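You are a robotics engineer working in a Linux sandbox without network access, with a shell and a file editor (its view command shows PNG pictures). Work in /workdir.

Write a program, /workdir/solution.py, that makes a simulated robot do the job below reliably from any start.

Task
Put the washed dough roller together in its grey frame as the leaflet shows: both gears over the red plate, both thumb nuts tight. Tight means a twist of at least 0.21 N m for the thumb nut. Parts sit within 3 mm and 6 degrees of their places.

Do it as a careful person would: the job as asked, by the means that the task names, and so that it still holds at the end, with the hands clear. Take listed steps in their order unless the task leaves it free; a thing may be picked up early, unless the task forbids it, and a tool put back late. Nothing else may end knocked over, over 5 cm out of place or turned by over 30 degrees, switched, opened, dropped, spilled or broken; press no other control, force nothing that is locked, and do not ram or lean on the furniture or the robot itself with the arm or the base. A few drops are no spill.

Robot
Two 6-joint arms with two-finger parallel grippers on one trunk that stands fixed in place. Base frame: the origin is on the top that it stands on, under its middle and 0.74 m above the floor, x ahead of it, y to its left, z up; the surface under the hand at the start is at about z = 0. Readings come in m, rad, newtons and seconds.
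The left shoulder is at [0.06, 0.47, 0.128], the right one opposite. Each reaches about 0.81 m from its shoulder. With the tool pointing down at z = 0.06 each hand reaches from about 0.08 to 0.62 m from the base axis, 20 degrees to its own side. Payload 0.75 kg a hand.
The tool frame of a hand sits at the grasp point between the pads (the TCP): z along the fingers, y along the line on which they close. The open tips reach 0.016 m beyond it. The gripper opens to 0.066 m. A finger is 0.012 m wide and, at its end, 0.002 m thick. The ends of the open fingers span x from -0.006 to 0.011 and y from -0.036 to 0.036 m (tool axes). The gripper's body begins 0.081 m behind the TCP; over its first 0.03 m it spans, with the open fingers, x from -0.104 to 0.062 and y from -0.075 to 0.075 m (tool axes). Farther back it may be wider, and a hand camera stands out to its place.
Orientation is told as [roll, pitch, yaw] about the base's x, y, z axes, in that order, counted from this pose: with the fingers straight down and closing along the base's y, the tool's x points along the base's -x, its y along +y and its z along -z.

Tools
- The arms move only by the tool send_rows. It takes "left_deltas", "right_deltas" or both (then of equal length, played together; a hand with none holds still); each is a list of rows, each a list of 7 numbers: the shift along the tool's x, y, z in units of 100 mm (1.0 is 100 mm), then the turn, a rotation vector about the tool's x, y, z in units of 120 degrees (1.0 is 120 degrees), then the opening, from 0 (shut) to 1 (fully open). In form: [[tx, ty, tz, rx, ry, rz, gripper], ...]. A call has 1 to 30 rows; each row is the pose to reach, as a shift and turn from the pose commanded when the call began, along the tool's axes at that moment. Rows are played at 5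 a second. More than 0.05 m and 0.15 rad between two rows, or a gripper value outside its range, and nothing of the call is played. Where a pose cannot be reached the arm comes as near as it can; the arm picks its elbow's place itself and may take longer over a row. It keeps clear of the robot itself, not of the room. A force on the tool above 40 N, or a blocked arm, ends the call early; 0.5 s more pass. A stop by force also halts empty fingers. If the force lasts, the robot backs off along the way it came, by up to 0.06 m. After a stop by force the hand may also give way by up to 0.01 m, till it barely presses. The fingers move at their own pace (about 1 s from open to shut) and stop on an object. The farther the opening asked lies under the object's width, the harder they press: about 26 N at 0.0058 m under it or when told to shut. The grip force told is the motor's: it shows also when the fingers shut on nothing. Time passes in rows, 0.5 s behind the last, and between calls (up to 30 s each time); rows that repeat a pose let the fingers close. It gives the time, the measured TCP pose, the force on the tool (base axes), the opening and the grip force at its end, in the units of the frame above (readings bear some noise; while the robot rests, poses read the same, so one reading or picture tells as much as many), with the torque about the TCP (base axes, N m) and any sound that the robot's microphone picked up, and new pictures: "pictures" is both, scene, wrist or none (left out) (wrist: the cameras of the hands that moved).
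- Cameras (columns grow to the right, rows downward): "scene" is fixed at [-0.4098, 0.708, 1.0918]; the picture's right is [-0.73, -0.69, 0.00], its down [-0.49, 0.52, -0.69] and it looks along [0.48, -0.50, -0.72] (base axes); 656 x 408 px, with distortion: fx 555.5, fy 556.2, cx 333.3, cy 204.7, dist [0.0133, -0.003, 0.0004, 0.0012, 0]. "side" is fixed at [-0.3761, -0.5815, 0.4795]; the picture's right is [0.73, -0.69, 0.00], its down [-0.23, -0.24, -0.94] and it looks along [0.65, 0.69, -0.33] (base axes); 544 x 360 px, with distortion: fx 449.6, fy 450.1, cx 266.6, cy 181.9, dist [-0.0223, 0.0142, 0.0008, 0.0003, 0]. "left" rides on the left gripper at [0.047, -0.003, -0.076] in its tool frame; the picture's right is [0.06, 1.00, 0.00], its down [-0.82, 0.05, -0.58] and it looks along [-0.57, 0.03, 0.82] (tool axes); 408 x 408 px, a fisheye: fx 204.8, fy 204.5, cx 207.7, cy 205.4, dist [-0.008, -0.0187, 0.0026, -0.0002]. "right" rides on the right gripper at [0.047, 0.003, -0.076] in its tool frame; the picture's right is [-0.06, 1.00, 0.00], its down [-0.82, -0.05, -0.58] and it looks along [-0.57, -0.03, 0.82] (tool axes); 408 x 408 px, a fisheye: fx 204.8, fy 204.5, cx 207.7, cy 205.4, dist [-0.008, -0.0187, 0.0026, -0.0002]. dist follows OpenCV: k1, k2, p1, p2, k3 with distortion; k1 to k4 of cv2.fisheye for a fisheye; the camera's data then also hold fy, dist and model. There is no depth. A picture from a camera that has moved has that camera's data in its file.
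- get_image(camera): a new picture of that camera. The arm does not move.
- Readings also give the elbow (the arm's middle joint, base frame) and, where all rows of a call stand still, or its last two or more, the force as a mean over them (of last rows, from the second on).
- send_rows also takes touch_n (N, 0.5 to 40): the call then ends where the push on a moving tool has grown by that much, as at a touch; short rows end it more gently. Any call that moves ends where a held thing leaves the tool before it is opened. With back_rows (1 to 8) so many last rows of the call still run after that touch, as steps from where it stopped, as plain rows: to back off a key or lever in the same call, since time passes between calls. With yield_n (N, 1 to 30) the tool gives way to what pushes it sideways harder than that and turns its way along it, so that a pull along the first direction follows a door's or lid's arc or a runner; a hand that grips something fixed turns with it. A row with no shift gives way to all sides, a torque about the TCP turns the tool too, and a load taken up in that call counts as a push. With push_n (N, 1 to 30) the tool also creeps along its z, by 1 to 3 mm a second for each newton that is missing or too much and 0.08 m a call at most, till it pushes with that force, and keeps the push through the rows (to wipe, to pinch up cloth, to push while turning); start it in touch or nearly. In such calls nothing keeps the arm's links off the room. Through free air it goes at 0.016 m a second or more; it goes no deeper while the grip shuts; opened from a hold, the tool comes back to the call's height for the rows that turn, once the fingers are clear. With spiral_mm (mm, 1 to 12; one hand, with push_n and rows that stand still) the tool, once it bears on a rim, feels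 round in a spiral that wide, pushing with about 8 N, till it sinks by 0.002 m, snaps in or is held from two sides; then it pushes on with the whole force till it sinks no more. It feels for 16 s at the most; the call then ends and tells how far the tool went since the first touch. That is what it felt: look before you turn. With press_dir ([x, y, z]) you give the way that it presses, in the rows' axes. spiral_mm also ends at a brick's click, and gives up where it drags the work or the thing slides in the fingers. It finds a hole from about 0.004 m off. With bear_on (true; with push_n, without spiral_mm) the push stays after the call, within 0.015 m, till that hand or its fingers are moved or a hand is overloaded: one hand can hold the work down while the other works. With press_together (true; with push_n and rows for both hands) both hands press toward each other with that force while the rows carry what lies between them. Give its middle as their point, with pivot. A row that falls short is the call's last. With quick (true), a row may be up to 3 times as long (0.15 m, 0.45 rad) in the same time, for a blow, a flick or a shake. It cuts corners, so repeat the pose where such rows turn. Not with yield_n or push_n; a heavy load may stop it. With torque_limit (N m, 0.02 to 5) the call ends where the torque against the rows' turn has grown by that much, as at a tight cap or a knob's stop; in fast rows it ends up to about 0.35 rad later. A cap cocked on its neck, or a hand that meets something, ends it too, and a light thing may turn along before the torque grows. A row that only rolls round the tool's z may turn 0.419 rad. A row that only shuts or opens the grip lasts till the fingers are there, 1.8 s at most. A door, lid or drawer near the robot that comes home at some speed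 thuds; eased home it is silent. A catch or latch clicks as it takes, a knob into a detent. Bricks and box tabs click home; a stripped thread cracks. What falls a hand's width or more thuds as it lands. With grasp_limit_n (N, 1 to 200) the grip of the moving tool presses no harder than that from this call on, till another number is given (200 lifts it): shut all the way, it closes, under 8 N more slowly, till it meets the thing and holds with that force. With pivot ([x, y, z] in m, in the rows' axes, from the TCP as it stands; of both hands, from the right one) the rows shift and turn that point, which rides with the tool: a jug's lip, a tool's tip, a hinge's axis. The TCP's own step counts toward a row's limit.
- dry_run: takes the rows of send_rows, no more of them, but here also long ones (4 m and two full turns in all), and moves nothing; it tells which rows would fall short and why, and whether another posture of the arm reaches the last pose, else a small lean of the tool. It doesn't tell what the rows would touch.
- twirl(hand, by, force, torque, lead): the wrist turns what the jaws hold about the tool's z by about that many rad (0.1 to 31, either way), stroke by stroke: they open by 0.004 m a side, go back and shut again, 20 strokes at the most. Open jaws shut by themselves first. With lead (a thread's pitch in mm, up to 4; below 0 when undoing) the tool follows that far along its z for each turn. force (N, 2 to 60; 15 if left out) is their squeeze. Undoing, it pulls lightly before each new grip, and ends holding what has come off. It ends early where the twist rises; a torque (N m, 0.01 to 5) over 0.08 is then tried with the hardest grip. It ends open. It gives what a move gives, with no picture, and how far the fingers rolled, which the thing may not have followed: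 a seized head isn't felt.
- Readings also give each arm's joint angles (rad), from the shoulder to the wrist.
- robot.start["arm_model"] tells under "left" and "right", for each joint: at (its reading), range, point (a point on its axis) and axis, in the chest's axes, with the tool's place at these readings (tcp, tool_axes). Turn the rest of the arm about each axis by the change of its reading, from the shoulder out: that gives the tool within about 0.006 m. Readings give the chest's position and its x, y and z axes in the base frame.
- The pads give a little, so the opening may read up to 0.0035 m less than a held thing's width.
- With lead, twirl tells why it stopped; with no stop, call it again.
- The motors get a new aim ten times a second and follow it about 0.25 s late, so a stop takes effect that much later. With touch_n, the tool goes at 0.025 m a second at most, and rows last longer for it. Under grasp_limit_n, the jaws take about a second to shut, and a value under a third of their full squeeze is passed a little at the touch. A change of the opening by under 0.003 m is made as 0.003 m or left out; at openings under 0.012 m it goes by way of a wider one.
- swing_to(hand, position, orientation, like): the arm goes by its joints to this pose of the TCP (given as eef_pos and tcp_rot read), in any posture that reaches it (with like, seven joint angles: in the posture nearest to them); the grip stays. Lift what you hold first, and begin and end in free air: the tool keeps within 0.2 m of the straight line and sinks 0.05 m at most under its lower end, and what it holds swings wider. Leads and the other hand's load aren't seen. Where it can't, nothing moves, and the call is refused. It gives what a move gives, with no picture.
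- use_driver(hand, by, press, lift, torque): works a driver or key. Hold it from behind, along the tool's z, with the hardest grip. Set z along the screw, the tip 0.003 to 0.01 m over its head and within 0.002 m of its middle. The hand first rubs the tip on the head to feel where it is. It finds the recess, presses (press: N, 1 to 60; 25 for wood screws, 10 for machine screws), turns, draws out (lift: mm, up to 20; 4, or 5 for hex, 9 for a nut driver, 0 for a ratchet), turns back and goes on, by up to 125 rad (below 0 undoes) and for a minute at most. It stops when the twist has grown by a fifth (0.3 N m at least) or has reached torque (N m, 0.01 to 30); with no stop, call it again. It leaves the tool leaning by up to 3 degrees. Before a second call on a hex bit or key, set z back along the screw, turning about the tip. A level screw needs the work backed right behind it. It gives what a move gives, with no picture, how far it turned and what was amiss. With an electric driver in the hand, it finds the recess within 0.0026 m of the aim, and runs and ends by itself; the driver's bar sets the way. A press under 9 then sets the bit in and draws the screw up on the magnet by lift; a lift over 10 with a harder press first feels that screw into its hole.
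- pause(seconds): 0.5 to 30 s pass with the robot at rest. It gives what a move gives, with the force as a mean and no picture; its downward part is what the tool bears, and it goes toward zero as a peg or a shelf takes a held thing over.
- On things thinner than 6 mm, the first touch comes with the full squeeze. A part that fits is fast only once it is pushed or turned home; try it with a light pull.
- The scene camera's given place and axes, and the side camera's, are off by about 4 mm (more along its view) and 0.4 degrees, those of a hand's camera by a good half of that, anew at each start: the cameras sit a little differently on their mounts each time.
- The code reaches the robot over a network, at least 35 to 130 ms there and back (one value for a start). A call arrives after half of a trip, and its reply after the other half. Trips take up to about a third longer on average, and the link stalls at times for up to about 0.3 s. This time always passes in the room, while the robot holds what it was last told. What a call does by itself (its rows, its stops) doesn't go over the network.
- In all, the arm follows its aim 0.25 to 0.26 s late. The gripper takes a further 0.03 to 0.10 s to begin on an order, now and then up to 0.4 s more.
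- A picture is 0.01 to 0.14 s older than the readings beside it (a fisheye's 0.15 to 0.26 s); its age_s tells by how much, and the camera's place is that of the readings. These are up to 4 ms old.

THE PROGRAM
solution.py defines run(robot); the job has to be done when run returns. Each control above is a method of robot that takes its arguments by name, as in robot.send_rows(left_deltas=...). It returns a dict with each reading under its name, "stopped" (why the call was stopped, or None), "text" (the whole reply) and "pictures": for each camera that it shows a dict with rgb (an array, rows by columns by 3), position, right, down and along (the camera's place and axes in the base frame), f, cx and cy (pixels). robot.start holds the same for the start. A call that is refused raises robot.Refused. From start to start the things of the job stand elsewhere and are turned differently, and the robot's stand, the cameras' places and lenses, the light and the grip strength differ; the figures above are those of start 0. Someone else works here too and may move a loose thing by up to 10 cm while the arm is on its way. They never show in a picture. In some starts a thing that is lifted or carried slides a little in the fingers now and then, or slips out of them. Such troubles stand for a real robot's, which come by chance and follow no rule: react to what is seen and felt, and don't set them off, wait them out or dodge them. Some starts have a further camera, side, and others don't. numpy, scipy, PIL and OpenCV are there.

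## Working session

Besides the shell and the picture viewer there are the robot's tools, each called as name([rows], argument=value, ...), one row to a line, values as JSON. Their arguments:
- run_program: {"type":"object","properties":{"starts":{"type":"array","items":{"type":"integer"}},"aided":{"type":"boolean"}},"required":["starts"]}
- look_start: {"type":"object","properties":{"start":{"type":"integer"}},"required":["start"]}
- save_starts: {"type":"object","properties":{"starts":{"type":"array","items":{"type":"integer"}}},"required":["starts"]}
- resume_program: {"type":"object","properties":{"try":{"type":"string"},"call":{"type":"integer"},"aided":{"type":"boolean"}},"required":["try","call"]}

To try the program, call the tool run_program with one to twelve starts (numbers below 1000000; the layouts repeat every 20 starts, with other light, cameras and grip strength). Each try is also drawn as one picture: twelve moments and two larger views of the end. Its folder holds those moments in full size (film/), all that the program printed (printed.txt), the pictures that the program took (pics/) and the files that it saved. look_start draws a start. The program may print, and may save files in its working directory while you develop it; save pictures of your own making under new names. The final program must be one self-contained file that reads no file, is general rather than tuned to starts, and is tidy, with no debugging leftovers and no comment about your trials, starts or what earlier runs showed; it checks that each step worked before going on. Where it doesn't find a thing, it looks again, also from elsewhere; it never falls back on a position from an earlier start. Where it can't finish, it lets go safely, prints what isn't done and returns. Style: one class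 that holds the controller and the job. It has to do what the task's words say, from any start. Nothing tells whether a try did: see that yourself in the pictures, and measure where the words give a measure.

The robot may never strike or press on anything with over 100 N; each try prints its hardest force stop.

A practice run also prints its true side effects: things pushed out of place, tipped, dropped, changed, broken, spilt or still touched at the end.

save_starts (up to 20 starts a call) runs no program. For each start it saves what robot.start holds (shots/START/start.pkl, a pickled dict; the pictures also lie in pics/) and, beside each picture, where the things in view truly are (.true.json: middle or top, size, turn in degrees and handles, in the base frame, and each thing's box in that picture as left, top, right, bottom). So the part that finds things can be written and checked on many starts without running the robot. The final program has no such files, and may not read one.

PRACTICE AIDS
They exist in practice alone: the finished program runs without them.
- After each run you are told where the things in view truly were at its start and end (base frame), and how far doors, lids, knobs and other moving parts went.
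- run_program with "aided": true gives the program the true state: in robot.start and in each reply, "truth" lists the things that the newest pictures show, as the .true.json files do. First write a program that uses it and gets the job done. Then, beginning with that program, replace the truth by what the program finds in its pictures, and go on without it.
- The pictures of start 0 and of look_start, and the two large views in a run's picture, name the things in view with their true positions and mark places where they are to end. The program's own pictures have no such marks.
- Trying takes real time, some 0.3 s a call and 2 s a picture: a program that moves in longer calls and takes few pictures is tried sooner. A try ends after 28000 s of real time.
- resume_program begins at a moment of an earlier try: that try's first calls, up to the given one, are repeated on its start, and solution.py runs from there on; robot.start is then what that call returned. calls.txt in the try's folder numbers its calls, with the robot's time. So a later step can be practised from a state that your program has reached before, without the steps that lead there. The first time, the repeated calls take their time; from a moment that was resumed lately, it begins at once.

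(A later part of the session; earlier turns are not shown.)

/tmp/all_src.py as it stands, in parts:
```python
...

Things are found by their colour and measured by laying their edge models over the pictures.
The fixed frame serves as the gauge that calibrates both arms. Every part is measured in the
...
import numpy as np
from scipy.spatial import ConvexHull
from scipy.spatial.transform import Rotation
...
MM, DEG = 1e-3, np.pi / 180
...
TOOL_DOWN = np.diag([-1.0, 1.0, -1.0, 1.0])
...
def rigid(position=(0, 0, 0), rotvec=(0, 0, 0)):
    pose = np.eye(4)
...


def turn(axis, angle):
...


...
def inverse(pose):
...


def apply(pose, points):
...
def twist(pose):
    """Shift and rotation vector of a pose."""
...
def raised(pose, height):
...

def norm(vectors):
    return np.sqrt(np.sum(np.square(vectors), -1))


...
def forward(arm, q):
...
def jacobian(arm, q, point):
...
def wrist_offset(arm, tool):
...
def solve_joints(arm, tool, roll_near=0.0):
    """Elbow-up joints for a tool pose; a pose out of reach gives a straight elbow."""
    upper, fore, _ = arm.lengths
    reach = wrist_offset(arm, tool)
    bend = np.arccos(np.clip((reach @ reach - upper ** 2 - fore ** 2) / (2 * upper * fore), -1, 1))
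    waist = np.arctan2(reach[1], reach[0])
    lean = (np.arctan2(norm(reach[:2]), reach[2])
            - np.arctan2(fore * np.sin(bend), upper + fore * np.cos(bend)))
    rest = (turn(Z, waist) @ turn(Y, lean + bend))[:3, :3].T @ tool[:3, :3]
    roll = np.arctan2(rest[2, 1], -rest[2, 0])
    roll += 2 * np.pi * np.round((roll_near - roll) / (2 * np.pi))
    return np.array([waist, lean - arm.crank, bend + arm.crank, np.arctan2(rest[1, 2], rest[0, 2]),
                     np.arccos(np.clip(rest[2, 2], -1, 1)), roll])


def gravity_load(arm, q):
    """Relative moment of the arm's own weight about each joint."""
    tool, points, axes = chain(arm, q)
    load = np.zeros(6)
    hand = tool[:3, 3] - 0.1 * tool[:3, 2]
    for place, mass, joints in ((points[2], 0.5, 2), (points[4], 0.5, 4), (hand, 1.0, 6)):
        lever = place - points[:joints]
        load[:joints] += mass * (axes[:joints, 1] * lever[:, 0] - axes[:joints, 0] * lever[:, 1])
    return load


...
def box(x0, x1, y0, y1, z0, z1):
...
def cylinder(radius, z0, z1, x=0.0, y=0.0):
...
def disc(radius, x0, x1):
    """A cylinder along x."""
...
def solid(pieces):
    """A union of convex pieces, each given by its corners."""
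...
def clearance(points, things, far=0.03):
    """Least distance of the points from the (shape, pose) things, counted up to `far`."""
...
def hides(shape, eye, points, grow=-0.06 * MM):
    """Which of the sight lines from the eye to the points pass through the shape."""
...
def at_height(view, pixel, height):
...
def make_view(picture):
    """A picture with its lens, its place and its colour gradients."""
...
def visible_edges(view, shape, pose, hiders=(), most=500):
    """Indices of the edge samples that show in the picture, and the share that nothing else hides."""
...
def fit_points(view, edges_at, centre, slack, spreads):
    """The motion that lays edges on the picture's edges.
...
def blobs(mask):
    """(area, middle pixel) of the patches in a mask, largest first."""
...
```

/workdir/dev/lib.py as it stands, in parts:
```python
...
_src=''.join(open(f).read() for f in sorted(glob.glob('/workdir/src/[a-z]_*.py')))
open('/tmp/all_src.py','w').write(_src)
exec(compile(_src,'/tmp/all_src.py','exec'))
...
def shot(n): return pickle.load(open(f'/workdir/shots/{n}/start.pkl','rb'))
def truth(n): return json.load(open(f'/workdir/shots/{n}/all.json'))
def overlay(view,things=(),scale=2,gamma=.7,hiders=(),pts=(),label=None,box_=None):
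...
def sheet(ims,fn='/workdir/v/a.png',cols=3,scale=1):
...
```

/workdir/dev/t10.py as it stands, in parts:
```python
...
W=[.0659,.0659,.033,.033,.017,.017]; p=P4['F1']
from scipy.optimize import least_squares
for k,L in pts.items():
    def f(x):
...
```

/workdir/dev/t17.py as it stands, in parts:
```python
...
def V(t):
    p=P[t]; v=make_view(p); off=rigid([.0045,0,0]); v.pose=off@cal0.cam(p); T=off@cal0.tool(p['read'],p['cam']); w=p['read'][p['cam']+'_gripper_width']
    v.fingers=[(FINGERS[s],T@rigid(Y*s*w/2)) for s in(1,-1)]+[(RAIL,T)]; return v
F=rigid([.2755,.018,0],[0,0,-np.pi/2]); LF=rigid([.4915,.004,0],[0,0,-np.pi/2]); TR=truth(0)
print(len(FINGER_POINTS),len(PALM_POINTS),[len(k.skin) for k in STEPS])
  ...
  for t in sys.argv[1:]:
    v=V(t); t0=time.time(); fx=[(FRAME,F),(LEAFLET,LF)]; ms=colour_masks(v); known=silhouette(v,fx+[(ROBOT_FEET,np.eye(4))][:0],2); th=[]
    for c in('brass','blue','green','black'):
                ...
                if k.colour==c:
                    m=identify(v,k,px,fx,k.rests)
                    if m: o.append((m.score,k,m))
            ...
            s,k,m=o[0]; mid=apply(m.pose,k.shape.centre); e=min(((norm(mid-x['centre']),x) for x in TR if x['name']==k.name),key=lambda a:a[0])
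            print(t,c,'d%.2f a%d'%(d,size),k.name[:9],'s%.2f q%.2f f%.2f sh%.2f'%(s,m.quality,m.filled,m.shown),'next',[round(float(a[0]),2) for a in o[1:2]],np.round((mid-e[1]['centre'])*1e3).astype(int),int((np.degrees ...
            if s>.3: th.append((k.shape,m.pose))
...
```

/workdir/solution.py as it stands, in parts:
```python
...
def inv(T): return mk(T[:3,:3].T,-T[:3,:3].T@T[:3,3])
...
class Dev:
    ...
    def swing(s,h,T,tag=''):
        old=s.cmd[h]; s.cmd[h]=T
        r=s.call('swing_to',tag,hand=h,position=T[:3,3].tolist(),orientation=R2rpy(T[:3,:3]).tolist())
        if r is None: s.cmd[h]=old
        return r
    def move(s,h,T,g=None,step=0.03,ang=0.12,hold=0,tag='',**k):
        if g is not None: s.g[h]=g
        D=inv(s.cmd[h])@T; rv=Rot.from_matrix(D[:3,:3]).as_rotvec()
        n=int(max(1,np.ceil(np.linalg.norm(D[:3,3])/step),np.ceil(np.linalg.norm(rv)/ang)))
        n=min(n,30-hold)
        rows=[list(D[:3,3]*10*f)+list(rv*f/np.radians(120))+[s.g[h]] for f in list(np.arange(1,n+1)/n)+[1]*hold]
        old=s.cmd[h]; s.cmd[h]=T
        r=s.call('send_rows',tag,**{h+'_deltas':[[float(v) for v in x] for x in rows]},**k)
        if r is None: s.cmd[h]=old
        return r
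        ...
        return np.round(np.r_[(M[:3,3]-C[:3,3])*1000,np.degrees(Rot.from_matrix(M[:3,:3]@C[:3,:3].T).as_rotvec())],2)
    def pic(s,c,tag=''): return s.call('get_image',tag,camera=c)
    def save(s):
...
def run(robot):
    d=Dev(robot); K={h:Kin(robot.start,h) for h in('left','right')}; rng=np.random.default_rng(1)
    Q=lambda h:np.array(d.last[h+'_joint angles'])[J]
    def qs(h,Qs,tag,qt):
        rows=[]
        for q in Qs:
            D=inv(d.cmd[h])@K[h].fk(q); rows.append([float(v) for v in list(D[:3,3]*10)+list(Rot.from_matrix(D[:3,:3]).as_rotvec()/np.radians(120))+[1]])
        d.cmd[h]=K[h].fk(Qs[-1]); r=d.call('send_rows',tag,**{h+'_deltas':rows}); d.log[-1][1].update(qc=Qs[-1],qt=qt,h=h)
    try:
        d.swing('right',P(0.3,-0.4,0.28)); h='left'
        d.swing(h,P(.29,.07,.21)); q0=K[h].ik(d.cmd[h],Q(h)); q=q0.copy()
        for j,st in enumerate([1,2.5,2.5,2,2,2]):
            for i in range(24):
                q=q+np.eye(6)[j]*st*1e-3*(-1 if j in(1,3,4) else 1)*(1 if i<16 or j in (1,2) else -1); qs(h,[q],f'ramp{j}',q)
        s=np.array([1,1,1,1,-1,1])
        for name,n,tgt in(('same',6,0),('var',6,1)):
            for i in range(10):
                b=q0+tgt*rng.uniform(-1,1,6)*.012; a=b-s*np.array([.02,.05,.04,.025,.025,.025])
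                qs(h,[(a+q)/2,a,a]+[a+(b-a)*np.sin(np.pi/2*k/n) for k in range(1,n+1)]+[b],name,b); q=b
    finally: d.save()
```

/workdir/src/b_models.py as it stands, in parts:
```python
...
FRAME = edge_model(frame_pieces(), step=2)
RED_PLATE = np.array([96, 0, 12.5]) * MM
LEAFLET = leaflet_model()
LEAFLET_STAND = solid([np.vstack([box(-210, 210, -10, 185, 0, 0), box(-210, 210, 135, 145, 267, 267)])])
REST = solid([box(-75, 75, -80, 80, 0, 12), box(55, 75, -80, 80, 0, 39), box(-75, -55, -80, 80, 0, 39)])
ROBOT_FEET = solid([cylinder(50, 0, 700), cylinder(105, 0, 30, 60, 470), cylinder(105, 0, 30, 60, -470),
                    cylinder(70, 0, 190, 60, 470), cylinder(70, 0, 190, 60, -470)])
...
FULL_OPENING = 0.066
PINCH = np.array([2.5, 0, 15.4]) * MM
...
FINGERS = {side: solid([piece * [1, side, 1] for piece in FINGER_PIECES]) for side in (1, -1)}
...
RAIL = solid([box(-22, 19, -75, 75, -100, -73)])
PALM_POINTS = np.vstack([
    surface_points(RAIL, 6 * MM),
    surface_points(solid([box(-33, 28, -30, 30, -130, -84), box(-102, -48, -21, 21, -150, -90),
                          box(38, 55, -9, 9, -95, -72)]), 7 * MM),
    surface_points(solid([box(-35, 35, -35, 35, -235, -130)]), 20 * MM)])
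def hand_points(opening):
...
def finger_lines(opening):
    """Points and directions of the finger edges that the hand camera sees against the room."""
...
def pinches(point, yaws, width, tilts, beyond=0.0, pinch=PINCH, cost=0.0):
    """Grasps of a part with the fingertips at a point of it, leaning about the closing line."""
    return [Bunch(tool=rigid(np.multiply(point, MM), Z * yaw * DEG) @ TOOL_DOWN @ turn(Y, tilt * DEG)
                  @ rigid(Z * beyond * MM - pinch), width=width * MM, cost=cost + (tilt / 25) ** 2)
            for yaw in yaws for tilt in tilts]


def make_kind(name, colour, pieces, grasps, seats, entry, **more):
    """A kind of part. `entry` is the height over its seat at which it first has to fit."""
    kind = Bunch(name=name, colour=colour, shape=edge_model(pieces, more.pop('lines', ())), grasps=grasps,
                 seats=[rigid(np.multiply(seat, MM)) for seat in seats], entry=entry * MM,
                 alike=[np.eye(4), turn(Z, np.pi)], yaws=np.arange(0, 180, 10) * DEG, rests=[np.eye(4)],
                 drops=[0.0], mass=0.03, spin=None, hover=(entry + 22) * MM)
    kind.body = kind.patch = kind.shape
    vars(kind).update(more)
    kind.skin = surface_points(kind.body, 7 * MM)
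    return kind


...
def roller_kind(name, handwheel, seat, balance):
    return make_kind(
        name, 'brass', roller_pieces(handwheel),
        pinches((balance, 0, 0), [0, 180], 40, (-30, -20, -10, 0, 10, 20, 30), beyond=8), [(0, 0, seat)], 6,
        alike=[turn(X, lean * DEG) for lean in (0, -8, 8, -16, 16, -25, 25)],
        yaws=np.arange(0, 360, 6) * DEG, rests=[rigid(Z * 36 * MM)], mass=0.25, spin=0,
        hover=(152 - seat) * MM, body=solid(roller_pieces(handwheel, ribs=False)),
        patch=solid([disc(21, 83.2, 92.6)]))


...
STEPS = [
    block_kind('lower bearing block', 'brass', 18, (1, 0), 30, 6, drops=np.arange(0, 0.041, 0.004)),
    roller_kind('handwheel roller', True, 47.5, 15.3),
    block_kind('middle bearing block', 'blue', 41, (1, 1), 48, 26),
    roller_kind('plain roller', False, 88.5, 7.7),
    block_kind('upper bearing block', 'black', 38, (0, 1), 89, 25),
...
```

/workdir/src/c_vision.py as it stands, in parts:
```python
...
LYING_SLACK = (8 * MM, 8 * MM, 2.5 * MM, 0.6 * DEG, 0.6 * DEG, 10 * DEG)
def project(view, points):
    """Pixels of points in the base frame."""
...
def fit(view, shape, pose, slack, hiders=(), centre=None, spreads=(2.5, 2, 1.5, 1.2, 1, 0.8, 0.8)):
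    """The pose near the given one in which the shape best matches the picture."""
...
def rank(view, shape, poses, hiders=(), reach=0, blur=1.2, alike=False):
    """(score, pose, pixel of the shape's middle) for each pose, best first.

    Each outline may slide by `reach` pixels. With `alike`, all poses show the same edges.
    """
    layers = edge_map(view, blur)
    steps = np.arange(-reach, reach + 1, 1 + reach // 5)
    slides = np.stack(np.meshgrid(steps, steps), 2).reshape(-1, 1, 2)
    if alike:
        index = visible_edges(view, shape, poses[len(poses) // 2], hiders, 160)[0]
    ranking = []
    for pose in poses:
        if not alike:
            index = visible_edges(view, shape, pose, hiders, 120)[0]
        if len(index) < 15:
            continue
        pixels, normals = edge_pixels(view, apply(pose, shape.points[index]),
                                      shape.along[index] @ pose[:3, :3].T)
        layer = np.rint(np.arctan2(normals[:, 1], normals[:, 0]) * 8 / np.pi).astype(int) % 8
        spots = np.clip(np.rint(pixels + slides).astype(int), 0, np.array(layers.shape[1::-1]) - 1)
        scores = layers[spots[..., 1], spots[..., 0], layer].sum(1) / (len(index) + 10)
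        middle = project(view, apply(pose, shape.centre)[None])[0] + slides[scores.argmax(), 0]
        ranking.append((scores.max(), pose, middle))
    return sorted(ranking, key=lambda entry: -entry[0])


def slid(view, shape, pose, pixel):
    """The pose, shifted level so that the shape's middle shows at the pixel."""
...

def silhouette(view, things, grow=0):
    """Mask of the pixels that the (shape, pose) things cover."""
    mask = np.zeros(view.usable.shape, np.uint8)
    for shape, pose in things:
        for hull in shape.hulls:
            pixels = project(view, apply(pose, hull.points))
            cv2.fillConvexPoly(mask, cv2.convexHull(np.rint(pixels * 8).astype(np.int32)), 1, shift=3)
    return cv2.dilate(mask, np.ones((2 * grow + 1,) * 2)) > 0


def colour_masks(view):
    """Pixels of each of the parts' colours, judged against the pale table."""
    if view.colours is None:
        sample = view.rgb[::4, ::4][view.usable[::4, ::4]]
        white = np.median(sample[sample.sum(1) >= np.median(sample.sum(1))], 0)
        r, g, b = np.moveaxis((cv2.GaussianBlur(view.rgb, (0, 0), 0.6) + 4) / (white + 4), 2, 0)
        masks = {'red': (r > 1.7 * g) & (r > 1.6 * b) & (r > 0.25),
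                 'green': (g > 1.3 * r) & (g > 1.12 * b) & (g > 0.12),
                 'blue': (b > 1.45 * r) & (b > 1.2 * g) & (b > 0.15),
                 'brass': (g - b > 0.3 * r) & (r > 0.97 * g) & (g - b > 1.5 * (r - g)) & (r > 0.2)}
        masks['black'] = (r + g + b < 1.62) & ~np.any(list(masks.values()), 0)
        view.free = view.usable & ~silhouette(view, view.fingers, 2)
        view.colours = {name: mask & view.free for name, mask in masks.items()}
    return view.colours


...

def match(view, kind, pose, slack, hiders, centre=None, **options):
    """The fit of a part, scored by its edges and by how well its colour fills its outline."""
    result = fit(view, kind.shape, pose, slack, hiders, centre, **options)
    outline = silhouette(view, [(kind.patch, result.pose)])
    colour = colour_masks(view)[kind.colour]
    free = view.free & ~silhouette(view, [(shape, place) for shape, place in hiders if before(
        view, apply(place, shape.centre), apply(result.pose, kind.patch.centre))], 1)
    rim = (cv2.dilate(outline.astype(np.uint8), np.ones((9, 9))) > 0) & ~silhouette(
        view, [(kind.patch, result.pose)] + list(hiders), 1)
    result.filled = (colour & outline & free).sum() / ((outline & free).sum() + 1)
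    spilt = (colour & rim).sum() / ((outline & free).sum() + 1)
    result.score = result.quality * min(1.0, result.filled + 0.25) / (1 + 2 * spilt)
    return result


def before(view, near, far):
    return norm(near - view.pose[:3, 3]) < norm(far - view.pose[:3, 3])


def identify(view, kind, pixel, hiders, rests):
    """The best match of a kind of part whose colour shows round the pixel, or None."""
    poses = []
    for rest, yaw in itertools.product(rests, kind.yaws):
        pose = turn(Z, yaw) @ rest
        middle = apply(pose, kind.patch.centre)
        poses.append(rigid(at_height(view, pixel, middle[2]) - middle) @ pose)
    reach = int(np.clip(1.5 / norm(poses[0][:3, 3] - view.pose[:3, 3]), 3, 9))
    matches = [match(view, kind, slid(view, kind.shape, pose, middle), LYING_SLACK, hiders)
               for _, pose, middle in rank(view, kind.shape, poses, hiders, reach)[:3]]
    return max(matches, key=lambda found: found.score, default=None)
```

View /workdir/v/a.png

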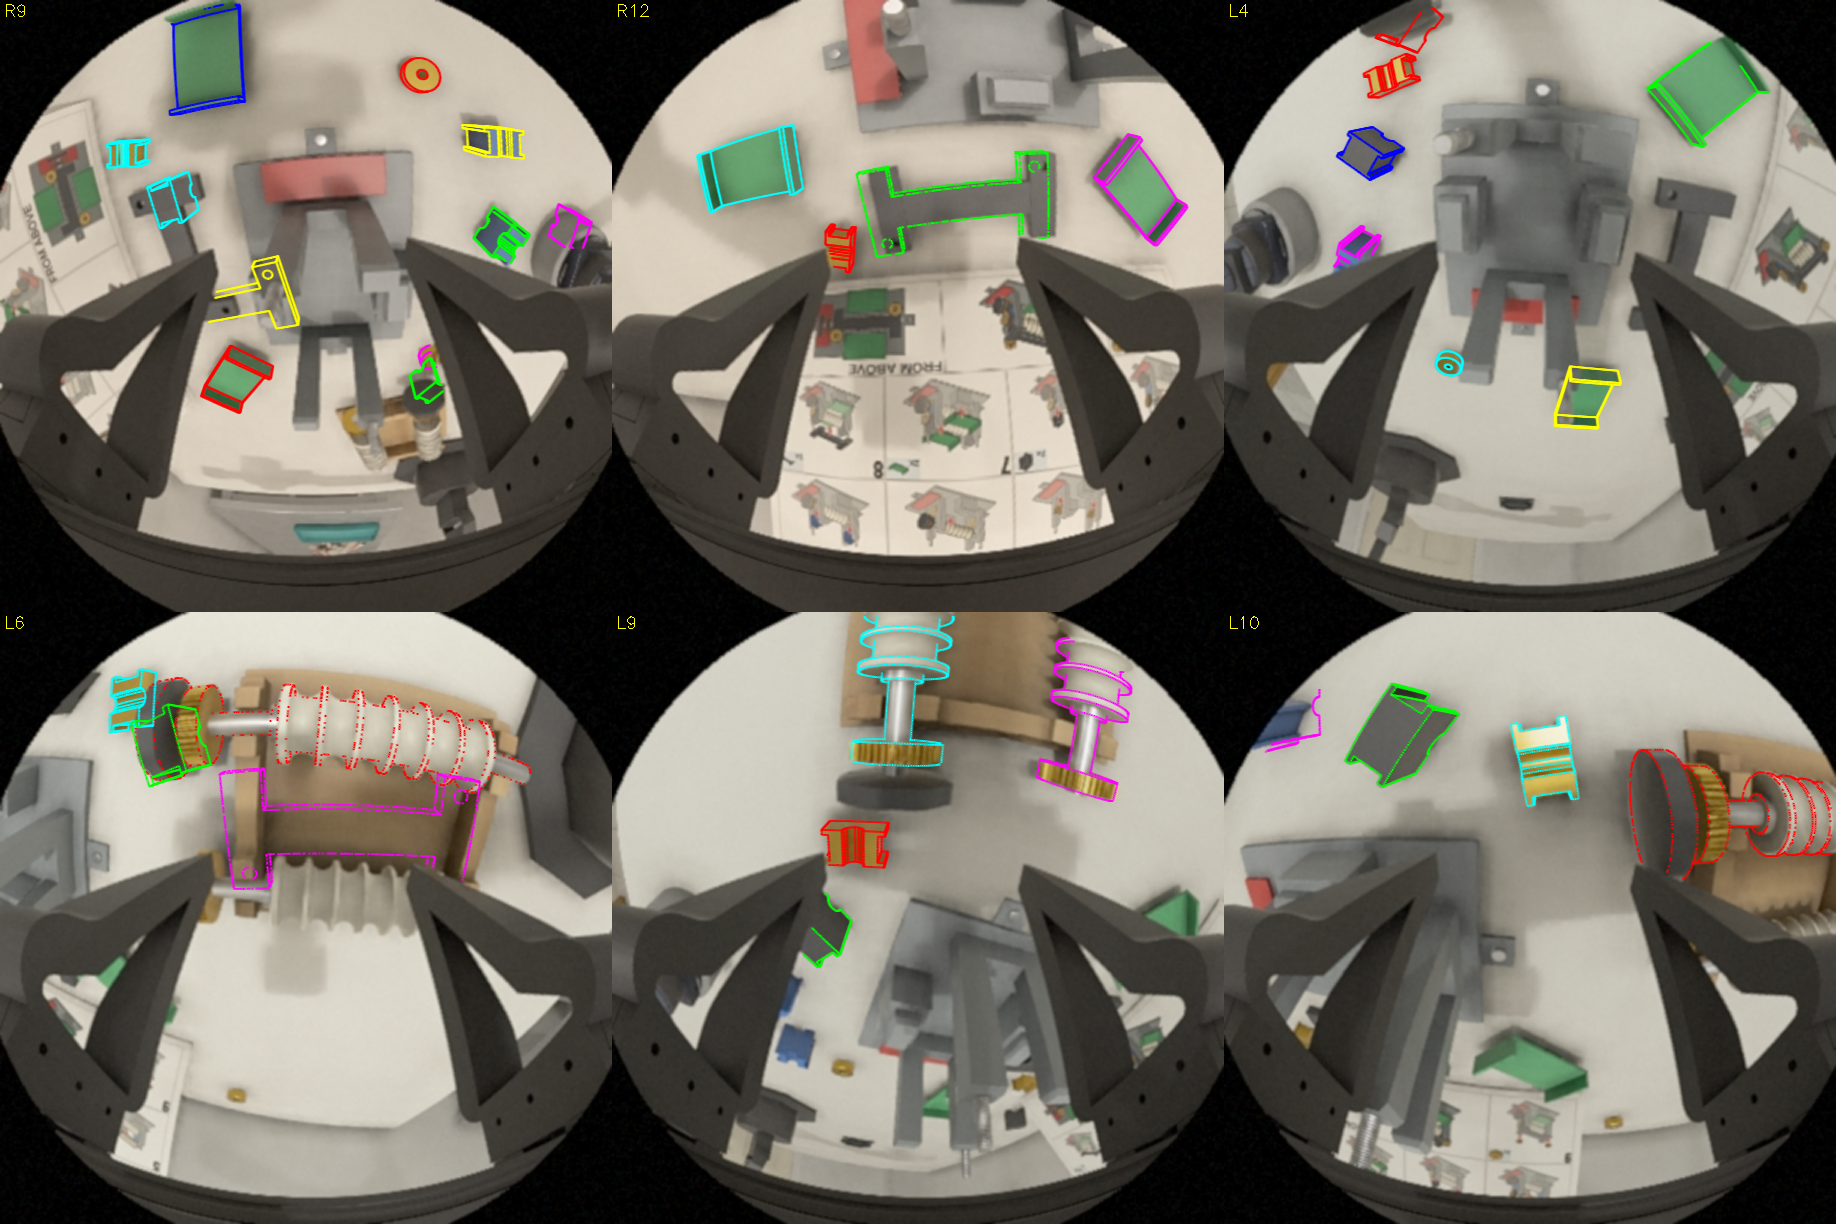

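```bash
cd /workdir; python - <<'E'
s=open('src/c_vision.py').read()
s=s[:s.index('def match(')]
s+='''def match(view, kind, pose, slack, hiders, centre=None, **options):
    """The fit of a part, scored by its edges and by how well its colours fill their outlines."""
    result = fit(view, kind.shape, pose, slack, hiders, centre, **options)
    colours = colour_masks(view)
    eye, middle = view.pose[:3, 3], apply(result.pose, kind.patch.centre)
    nearer = [(shape, place) for shape, place in hiders
              if hides(shape, apply(inverse(place), eye), apply(inverse(place), middle)[None])[0]]
    free = view.free & ~silhouette(view, nearer)
    outline = silhouette(view, [(kind.patch, result.pose)]) & free
    rim = widened(outline, 5) & ~widened(silhouette(view, [(kind.shape, result.pose), *hiders]), 1)
    result.filled, spilt = ((colours[kind.colour] & zone).sum() / (outline.sum() + 1) for zone in (outline, rim))
    result.score = result.quality * min(1.0, result.filled + 0.3) / (1 + 2 * spilt)
    if kind.handwheel is not None:
        wheel = silhouette(view, [(HANDWHEEL, result.pose)]) & view.free & ~outline
        dark = (colours['black'] & wheel).sum() / (wheel.sum() + 1)
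        result.score *= 1.0 if (dark > 0.45) == kind.handwheel and wheel.sum() > 30 else 0.5
    return result


def identify(view, kind, area, pixel, hiders, rests):
    """The best match of a kind of part with a patch of its colour, or None."""
    poses = []
    for rest in rests:
        pose = slid(view, kind.patch, rest, pixel)
        if 0.25 < area / (silhouette(view, [(kind.patch, pose)]).sum() + 1) < 3:
            poses += [slid(view, kind.patch, turn(Z, yaw) @ rest, pixel) for yaw in kind.yaws]
    ranking = rank(view, kind.shape, poses, hiders, 2 + int(0.25 * area ** 0.5))
    matches = [match(view, kind, slid(view, kind.shape, pose, middle), LYING_SLACK, hiders)
               for _, pose, middle in ranking[:3]]
    return max(matches, key=lambda found: found.score, default=None)
'''
s=s.replace('''def silhouette(view, things, grow=0):
    """Mask of the pixels that the (shape, pose) things cover."""
    mask = np.zeros(view.usable.shape, np.uint8)
    for shape, pose in things:
        for hull in shape.hulls:
            pixels = project(view, apply(pose, hull.points))
            cv2.fillConvexPoly(mask, cv2.convexHull(np.rint(pixels * 8).astype(np.int32)), 1, shift=3)
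    return cv2.dilate(mask, np.ones((2 * grow + 1,) * 2)) > 0
''','''def silhouette(view, things):
    """Mask of the pixels that the (shape, pose) things cover."""
    mask = np.zeros(view.usable.shape, np.uint8)
    for shape, pose in things:
        pixels = np.rint(project(view, apply(pose, shape.corners)) * 8).astype(np.int32)
        for piece in np.split(pixels, np.cumsum([len(hull.points) for hull in shape.hulls[:-1]])):
            cv2.fillConvexPoly(mask, cv2.convexHull(piece), 1, shift=3)
    return mask > 0


def widened(mask, pixels):
    return cv2.dilate(mask.astype(np.uint8), np.ones((2 * pixels + 1,) * 2)) > 0
''')
s=s.replace("~silhouette(view, view.fingers, 2)","~widened(silhouette(view, view.fingers), 2)")
s=s.replace("masks['black'] = (r + g + b < 1.62) & ~np.any","masks['black'] = (r + g + b < 1.62) & (r < 1.3 * b + 0.02) & ~np.any")
s=s.replace("steps = np.arange(-reach, reach + 1, 1 + reach // 5)","steps = np.linspace(-reach, reach, min(2 * reach + 1, 13))")
open('src/c_vision.py','w').write(s)
s=open('src/b_models.py').read()
s=s.replace("drops=[0.0], mass=0.03, spin=None,","drops=[0.0], mass=0.03, spin=None, handwheel=None,")
s=s.replace("patch=solid([disc(21, 83.2, 92.6)]))","patch=solid([disc(21, 83.2, 92.6)]), handwheel=handwheel)")
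s=s.replace("REST = solid(","HANDWHEEL = solid([disc(27.5, 100.5, 110)])\nREST = solid(")
open('src/b_models.py','w').write(s)
s=open('dev/t17.py').read()
s=s.replace("rigid([.0045,0,0])","rigid([-.0045,0,0])").replace("[.2755,.018,0]","[.271,.018,0]").replace(".4915",".4825").replace("known=silhouette(v,fx+[(ROBOT_FEET,np.eye(4))][:0],2)","known=widened(silhouette(v,fx),2)").replace("identify(v,k,px,","identify(v,k,area,px,")
s=s.replace("            print(t,c,","            if s>.42 or e[0]<.03: print(t,c,")
open('dev/t17.py','w').write(s)
E
cd dev; python -c "import threadpoolctl" ; export OPENBLAS_NUM_THREADS=1; time python t17.py R12 R13 R16 R10 R14 L6 L7 L8 L9 L5 L1 L11
```

```text
643 1539 [68, 730, 128, 610, 128, 248, 380, 68]
R12 brass d0.28 a673 lower bea s0.68 q0.68 f0.77 sh0.87 next [0.46] [ 1 -2  1] 0 
R12 green d0.29 a5085 dough chu s0.76 q0.76 f0.92 sh1.00 next [] [ 0 -1  2] 0 
R12 green d0.31 a4918 dough chu s0.80 q0.80 f0.92 sh0.99 next [] [1 0 1] 0 
R12 black d0.26 a7804 bridge ba s0.74 q0.80 f0.95 sh0.98 next [] [ 1 -1  2] 0 
R12 time 0.80
R13 brass d0.32 a754 lower bea s0.72 q0.72 f0.73 sh1.00 next [0.36] [-1 -2  1] 0 
R13 green d0.32 a5153 dough chu s0.80 q0.80 f0.91 sh1.00 next [] [-1 -2  0] 0 
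R13 green d0.35 a4981 dough chu s0.77 q0.77 f0.91 sh1.00 next [] [ 0 -1  0] 0 
R13 black d0.29 a6691 bridge ba s0.74 q0.79 f0.92 sh1.00 next [] [-1 -2  2] 0 
R13 time 0.84
R16 brass d0.26 a705 lower bea s0.66 q0.66 f0.79 sh0.94 next [0.43] [ 1 -2  1] -1 
R16 green d0.25 a4922 dough chu s0.77 q0.77 f0.93 sh1.00 next [] [ 0 -3  0] 0 
R16 green d0.30 a4451 dough chu s0.81 q0.81 f0.93 sh1.00 next [] [1 0 0] 0 
R16 black d0.23 a6420 bridge ba s0.77 q0.83 f0.94 sh1.00 next [] [ 1 -2  2] 0 
R16 time 0.94
R10 brass d0.30 a558 lower bea s0.67 q0.67 f0.74 sh1.00 next [0.47] [-1 -1  3] 0 
R10 brass d0.26 a439 thumb nut s0.81 q0.81 f0.83 sh0.67 next [0.53] [-2 -3 -1] -15 
R10 blue d0.29 a1569 middle be s0.78 q0.78 f0.83 sh1.00 next [] [-1 -2  0] 0 
R10 blue d0.28 a1167 middle be s0.63 q0.63 f0.77 sh0.95 next [] [ 0 -1  0] 0 
R10 green d0.34 a3190 dough chu s0.78 q0.78 f0.92 sh0.56 next [] [ 1 -2  0] 0 
R10 green d0.27 a1595 dough chu s0.40 q0.48 f0.53 sh0.54 next [] [ 9 18  0] 80 WRONG
R10 black d0.27 a4358 bridge ba s0.78 q0.82 f0.93 sh0.70 next [0.26] [ 1 -2  0] 0 
R10 time 1.70
R14 brass d0.30 a750 lower bea s0.78 q0.78 f0.74 sh0.93 next [0.41] [ 0 -1  1] 0 
R14 green d0.27 a5462 dough chu s0.78 q0.78 f0.91 sh1.00 next [] [ 0 -2  3] 0 
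R14 green d0.44 a1614 dough chu s0.63 q0.69 f0.70 sh0.49 next [] [-16  -8   0] 88 WRONG
R14 black d0.33 a5885 bridge ba s0.81 q0.81 f0.91 sh1.00 next [] [ 0 -1  2] 0 
R14 black d0.33 a1656 upper bea s0.71 q0.73 f0.92 sh1.00 next [0.16] [ 1 -2  0] 0 
R14 time 1.02
L6 brass d0.19 a825 handwheel s0.72 q0.76 f0.65 sh1.00 next [0.36] [0 0 0] 0 
L6 brass d0.21 a667 lower bea s0.60 q0.67 f0.60 sh1.00 next [0.4] [ 0 -2  0] 0 
L6 time 1.09
L7 brass d0.18 a646 plain rol s0.66 q0.76 f0.56 sh1.00 next [0.32] [ 0  1 -1] 0 
L7 time 0.74
L8 brass d0.21 a777 handwheel s0.66 q0.78 f0.55 sh0.91 next [0.36] [ 0 -1 -1] 0 
L8 brass d0.21 a436 plain rol s0.64 q0.76 f0.53 sh0.89 next [0.39] [ 2  0 -1] 0 
L8 black d0.29 a1295 upper bea s0.79 q0.80 f0.95 sh0.58 next [] [ 0 -3  1] 0 
L8 time 1.24
L9 brass d0.19 a810 lower bea s0.73 q0.73 f0.82 sh0.97 next [0.42] [ 0 -3  0] 0 
L9 brass d0.17 a556 handwheel s0.72 q0.72 f0.72 sh0.55 next [0.37] [0 0 2] 0 
L9 brass d0.19 a526 plain rol s0.74 q0.74 f0.74 sh0.47 next [0.34] [2 0 0] 0 
L9 black d0.23 a867 upper bea s0.78 q0.79 f0.93 sh0.36 next [] [ 0 -2  1] 0 
L9 time 1.74
L5 brass d0.26 a870 plain rol s0.67 q0.71 f0.68 sh0.49 next [0.4] [-1  2  0] 0 
L5 brass d0.32 a474 handwheel s0.57 q0.69 f0.53 sh0.67 next [0.45] [-2  1 -2] 0 
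L5 blue d0.44 a1029 middle be s0.69 q0.69 f0.73 sh1.00 next [] [ 0 -2 -2] 0 
L5 green d0.20 a5652 dough chu s0.79 q0.79 f0.97 sh1.00 next [] [ 1 -1  0] 0 
L5 time 1.36
L1 brass d0.20 a895 lower bea s0.73 q0.73 f0.85 sh1.00 next [0.47] [ 0 -2  2] 0 
L1 brass d0.19 a549 handwheel s0.74 q0.74 f0.72 sh0.39 next [0.39] [-1  0  2] 0 
L1 brass d0.23 a478 plain rol s0.73 q0.74 f0.68 sh0.48 next [0.34] [1 1 0] 0 
L1 blue d0.31 a1719 middle be s0.61 q0.65 f0.70 sh1.00 next [] [-1 -5  1] 0 
L1 black d0.23 a1710 upper bea s0.78 q0.80 f0.92 sh1.00 next [0.14] [ 0 -3  1] 0 
L1 black d0.34 a1252 upper bea s0.44 q0.57 f0.83 sh0.69 next [0.28] [-144 -143    0] 42 WRONG
L1 black d0.36 a933 upper bea s0.53 q0.55 f0.71 sh0.52 next [] [254 -19   3] 72 WRONG
L1 time 2.22
L11 brass d0.17 a879 lower bea s0.79 q0.79 f0.84 sh1.00 next [0.45] [-1 -2  2] 0 
L11 brass d0.23 a475 handwheel s0.39 q0.75 f0.22 sh0.38 next [0.31] [-1  1  1] 0 
L11 brass d0.27 a540 thumb nut s0.84 q0.84 f0.85 sh0.85 next [0.4] [  0 -10  -2] -16 
L11 blue d0.18 a1152 middle be s0.74 q0.74 f0.89 sh0.83 next [] [-1 -4  0] 0 
L11 blue d0.23 a383 middle be s0.68 q0.72 f0.64 sh0.32 next [] [-1  2  0] -1 
L11 black d0.15 a594 upper bea s0.60 q0.81 f0.47 sh1.00 next [] [-1 -1  1] 0 
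L11 black d0.26 a676 upper bea s0.44 q0.65 f0.51 sh0.48 next [] [ 12 195   3] 42 WRONG
L11 time 1.90Traceback (most recent call last):
  File "<string>", line 1, in <module>
    import threadpoolctl
ModuleNotFoundError: No module named 'threadpoolctl'

real	0m19.835s
user	0m19.450s
sys	0m0.376s
```

```bash
cd /workdir; python - <<'E'
s=open('src/b_models.py').read()
s=s.replace('''    return [Bunch(tool=rigid(np.multiply(point, MM), Z * yaw * DEG) @ TOOL_DOWN @ turn(Y, tilt * DEG)
                  @ rigid(Z * beyond * MM - pinch), width=width * MM, cost=cost + (tilt / 25) ** 2)
            for yaw in yaws for tilt in tilts]''','''    grasps = []
    for yaw, tilt in itertools.product(yaws, tilts):
        corner = 0 if beyond else 4.5 * abs(np.sin(tilt * DEG))
        tool = (rigid((point + Z * corner) * MM, Z * yaw * DEG) @ TOOL_DOWN @ turn(Y, tilt * DEG)
                @ rigid(Z * beyond * MM - pinch))
        grasps.append(Bunch(tool=tool, width=width * MM, cost=cost + (tilt / 25) ** 2))
    return grasps''')
s=s.replace("HANDWHEEL = solid(","WALL = solid([box(-900, 900, 195, 400, 0, 900)])\nHANDWHEEL = solid(")
open('src/b_models.py','w').write(s)
s=open('src/a_geometry.py').read()
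s=s.replace('''def gravity_load(arm, q):
    """Relative moment of the arm's own weight about each joint."""''','''def gravity_load(arm, q, payload=0.0):
    """Relative moment of the arm's weight, and of a payload in its hand, about each joint."""''')
s=s.replace('''    for place, mass, joints in ((points[2], 0.5, 2), (points[4], 0.5, 4), (hand, 1.0, 6)):''','''    for place, mass, joints in ((points[2], 0.5, 2), (points[4], 0.5, 4), (hand, 1.0, 6),
                                (tool[:3, 3], payload, 6)):''')
s=s.replace('''def norm(vectors):''','''def between(start, end, share):
    """The pose that lies a share of the way from one pose to another."""
    step = twist(inverse(start) @ end) * share
    return start @ rigid(step[:3], step[3:])


def norm(vectors):''')
s=s.replace("from scipy.spatial import ConvexHull","from scipy.optimize import least_squares\nfrom scipy.spatial import ConvexHull")
open('src/a_geometry.py','w').write(s)
E
cat > src/d_arms.py <<'E'


# ---------------------------------------------------------------- the arms

JOINTS = [0, 1, 3, 4, 5, 6]
JOINT_LOW = np.array([-2.8, -1.6, 0.0, -2.4, 0.35, -2.95])
JOINT_HIGH = np.array([2.8, 1.15, 2.9, 2.4, 2.12, 2.95])
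LEAST_BEND = 0.36
# What the readings may be off by: joint zeros; sag of shoulder, elbow and wrist; the camera's mount.
ERROR_SPREAD = np.array([8, 8, 8, 30, 30, 50, 10, 10, 30, 0.4, 0.4, 0.7, 3, 3, 3]) * 1e-3
# How far a joint's aim leads the joint: a constant, by its load, by its way, and by both.
LAG = np.array([[0, 0, 3, 0], [6, -44, 16, 0], [0, -17, 10, 0], [0, 0, 4, 0], [0, 0, 4.5, 0], [0, 0, 5, 0]]) * 1e-3
LAG_SPREAD = np.array([[1, 0, 1.5, 0], [5, 12, 4, 6], [4, 12, 3, 6], [1, 30, 2, 0], [1, 30, 2, 0], [1, 0, 2, 0]]) * 1e-3
AIM_SCATTER = np.array([2, 2.5, 3, 3, 3.5, 3]) * 1e-3


def read_tool(reading, name):
    tool = rigid(reading[name + '_eef_pos'])
    tool[:3, :3] = Rotation.from_euler('xyz', reading[name + '_tcp_rot']).as_matrix()
    return tool @ TOOL_DOWN


def make_arm(start, name):
    model = start['arm_model'][name]
    outward = 1 if name == 'left' else -1
    points = np.vstack([np.array(model['point'])[[1, 3, 5]], model['tcp']]) + start['chest position']
    links = np.diff(points, axis=0)
    heading = turn(Z, -outward * model['at'][0])[:3, 0]
    return Bunch(name=name, outward=outward, shoulder=points[0], lengths=norm(links),
                 crank=np.arctan2(links[0] @ heading, links[0, 2]) - model['at'][1],
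                 errors=np.zeros(15), lag=LAG.copy(), lag_doubt=np.array([np.diag(s ** 2) for s in LAG_SPREAD]),
                 aim=None, aim_known=False, grip=1.0, part=None, held=None, parked=False)


def true_joints(arm, q, errors):
    sag = np.zeros(6)
    sag[[1, 2, 4]] = errors[6:9]
    return q + errors[:6] + sag * gravity_load(arm, q)


def true_tool(arm, q):
    return forward(arm, true_joints(arm, q, arm.errors))


def true_camera(arm, q, errors):
    return forward(arm, true_joints(arm, q, errors)) @ arm.mount @ rigid(errors[9:12], errors[12:])


def joints_for(arm, tool, roll_near=0.0):
    """The joint readings at which the tool truly has this pose."""
    q = solve_joints(arm, tool, roll_near)
    return 2 * q - true_joints(arm, q, arm.errors)


def strain(arm, tool):
    """How awkward a tool pose is for the arm; infinite beyond its range."""
    if norm(wrist_offset(arm, tool)) > arm.lengths[:2].sum():
        return np.inf
    q = solve_joints(arm, tool) - arm.errors[:6]
    room, bend = np.minimum(q - JOINT_LOW, JOINT_HIGH - q).min(), q[2] - arm.crank
    if room < 0 or bend < LEAST_BEND:
        return np.inf
    return (max(0, 0.8 - bend) / 0.15) ** 2 + (max(0, 0.25 - room) / 0.1) ** 2


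def crowding(tool, opening, things):
    """How tight a spot the hand is in; infinite where it would touch something."""
    points = apply(tool, hand_points(opening))
    gap = min(clearance(points, things, 12 * MM), points[-len(PALM_POINTS):, 2].min() - 8 * MM)
    return np.inf if gap < MM or points[:, 2].min() < MM else (4 - gap / (3 * MM)) ** 2


def lag_terms(arm, q, way):
    load = gravity_load(arm, q, arm.part.kind.mass if arm.part else 0.0)
    return np.c_[np.ones(6), load, way, way * np.abs(load)]


def learn_lag(arm, way):
    """One Kalman step for each joint that was driven in free air."""
    terms = lag_terms(arm, arm.q, way)
    for joint in np.flatnonzero(way):
        doubt, term = arm.lag_doubt[joint], terms[joint]
        doubt[0, 0] += (0.2 * AIM_SCATTER[joint]) ** 2
        gain = doubt @ term / (term @ doubt @ term + AIM_SCATTER[joint] ** 2)
        miss = arm.aim[joint] - arm.q[joint] - arm.lag[joint] @ term
        arm.lag[joint] += gain * np.clip(miss, -0.012, 0.012)
        doubt -= np.outer(gain, term @ doubt)


def best_nudge(slopes, miss):
    """The joint step that mends a miss best, given that every joint that moves adds its own scatter."""
    best, least = np.zeros(6), miss @ miss
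    scatter = (slopes ** 2).sum(0) * AIM_SCATTER ** 2
    for chosen in map(np.array, itertools.product((False, True), repeat=6)):
        columns = slopes * chosen
        step = np.linalg.solve(columns.T @ columns + 400 * np.eye(6), columns.T @ miss)
        cost = np.sum((miss - columns @ step) ** 2) + 0.4 * scatter[chosen].sum() + 0.02 * chosen.sum()
        if cost < least:
            best, least = step, cost
    return best


def hand_pose(position, yaw=0.0, pitch=0.0):
    """A tool pose whose camera faces along the yaw, with the fingers pitched that way."""
    return rigid(position, Z * yaw) @ turn(Y, -pitch) @ TOOL_DOWN
E
cat > src/e_job.py <<'E'


# ---------------------------------------------------------------- the job

GOOD_MATCH = 0.5
LOOK_HEIGHT = 45 * MM
JAW_ROOM = 14 * MM
HELD_SLACK = (2 * MM, 0.8 * MM, 2 * MM, 2 * DEG, 5 * DEG, 2 * DEG)
# Places from which an arm looks round: x, y toward its own side, z, yaw toward the other side, pitch.
FIRST_LOOKS = [(0.29, 0.09, 0.27, 0, 0), (0.25, 0.13, 0.26, 90, 0), (0.27, 0.09, 0.26, 0, 28)]
LATER_LOOKS = [(0.17, 0.11, 0.23, -30, 0), (0.22, 0.27, 0.19, 75, 10), (0.22, 0.31, 0.22, 0, 0),
               (0.37, 0.27, 0.19, 110, 5), (0.43, 0.32, 0.22, 0, 22), (0.38, 0.11, 0.24, 20, 8)]


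class Assembler:
    """Controls both arms and puts the dough roller together."""

    def __init__(self, robot):
        self.robot = robot
        self.arms = [make_arm(robot.start, name) for name in ('right', 'left')]
        self.frame = self.leaflet = self.rest = None
        self.loose, self.seated, self.sightings = [], [], []
        self.take_reading(robot.start)
        for arm in self.arms:
            arm.aim = arm.q
            self.find_mount(arm, robot.start)

    # ------------------------------------------------------------ talking to the robot

    def take_reading(self, reply):
        for arm in self.arms:
            roll = -arm.outward * reply[arm.name + '_joint angles'][6]
            arm.q = solve_joints(arm, read_tool(reply, arm.name), roll)
            arm.tool = true_tool(arm, arm.q)
            arm.width = reply[arm.name + '_gripper_width']

    def command(self, arm, name, **arguments):
        """Makes a call that moves an arm, and tells whether it ran to its end."""
        reply = getattr(self.robot, name)(**arguments)
        self.take_reading(reply)
        self.text = reply['text']
        arm.parked = False
        if reply['stopped'] or 'out of reach' in self.text:
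            log('STOP', name, reply['stopped'], notes(self.text))  #D
            arm.aim, arm.aim_known = arm.q + self.lag(arm, arm.q, np.zeros(6)), False
        return not reply['stopped']

    def lag(self, arm, q, way):
        return (arm.lag * lag_terms(arm, q, way)).sum(1)

    def send(self, arm, aims, **options):
        """Plays joint aims as rows, with as many rows between them as the row limits call for."""
        rows, last = [], arm.aim
        for aim in aims:
            count = 1
            while True:
                steps = np.linspace(last, aim, count + 1)
                poses = [forward(arm, q) for q in steps]
                moves = np.array([twist(inverse(a) @ b) for a, b in zip(poses, poses[1:])])
                excess = max(norm(moves[:, :3]).max() / 0.035, norm(moves[:, 3:]).max() / 0.14)
                if excess <= 1:
                    break
                count = int(count * excess) + 1
            rows += list(steps[1:])
            last = aim
        rows.append(last)
        for first in range(0, len(rows), 22):
            back = inverse(forward(arm, arm.aim))
            deltas = [[*(twist(back @ forward(arm, q)) / np.repeat([0.1, 120 * DEG], 3)).tolist(), arm.grip]
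                      for q in rows[first:first + 22]]
            arm.aim = rows[first:first + 22][-1]
            if not self.command(arm, 'send_rows', **{arm.name + '_deltas': deltas}, **options):
                return False
        return True

    def follow(self, arm, path, free=True, **options):
        """Drives the joints along a path, leading each by the lag that it is known to show."""
        aims, here, way = [], arm.q, np.zeros(6)
        for q in path:
            moving = np.abs(q - here) > 7e-4
            way, here = np.where(moving, np.sign(q - here), way), np.where(moving, q, here)
            aims.append(here + self.lag(arm, here, way))
        done = self.send(arm, aims, **options)
        note('move', arm=arm.name, aim=arm.aim, q=arm.q, want=here, way=way, free=free, known=arm.aim_known, part=arm.part and arm.part.kind.name, load=lag_terms(arm, arm.q, way)[:, 1], n=len(path))  #D
        if free and arm.aim_known:
            learn_lag(arm, way)
        return done

    def line(self, arm, goal, step=10 * MM, free=True, **options):
        """Moves the tool straight to a true pose."""
        move = twist(inverse(arm.tool) @ goal)
        count = int(max(norm(move[:3]) / step, norm(move[3:]) / 0.1)) + 1
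        return self.follow(arm, [joints_for(arm, between(arm.tool, goal, (k + 1) / count), arm.q[5])
                                 for k in range(count)], free, **options)

    def miss(self, arm, goal, point):
        """What the point of the tool lacks of its place at the goal: shift and turn in the base frame."""
        return np.r_[apply(goal, point) - apply(arm.tool, point), twist(goal @ inverse(arm.tool))[3:]]

    def settle(self, arm, goal, point, slack, tries=8):
        """Nudges single joints until a point of the tool is within the slack of its place at the goal."""
        for count in range(tries + 1):
            miss = self.miss(arm, goal, point) / slack
            if np.abs(miss).max() < 1 or count == tries:
                break
            slopes = jacobian(arm, arm.q, apply(forward(arm, arm.q), point)) / np.c_[list(slack)]
            step = best_nudge(slopes, miss)
            if not step.any():
                step = best_nudge(slopes, 4 * miss) / 4
            if not self.follow(arm, [arm.q + step]):
                break
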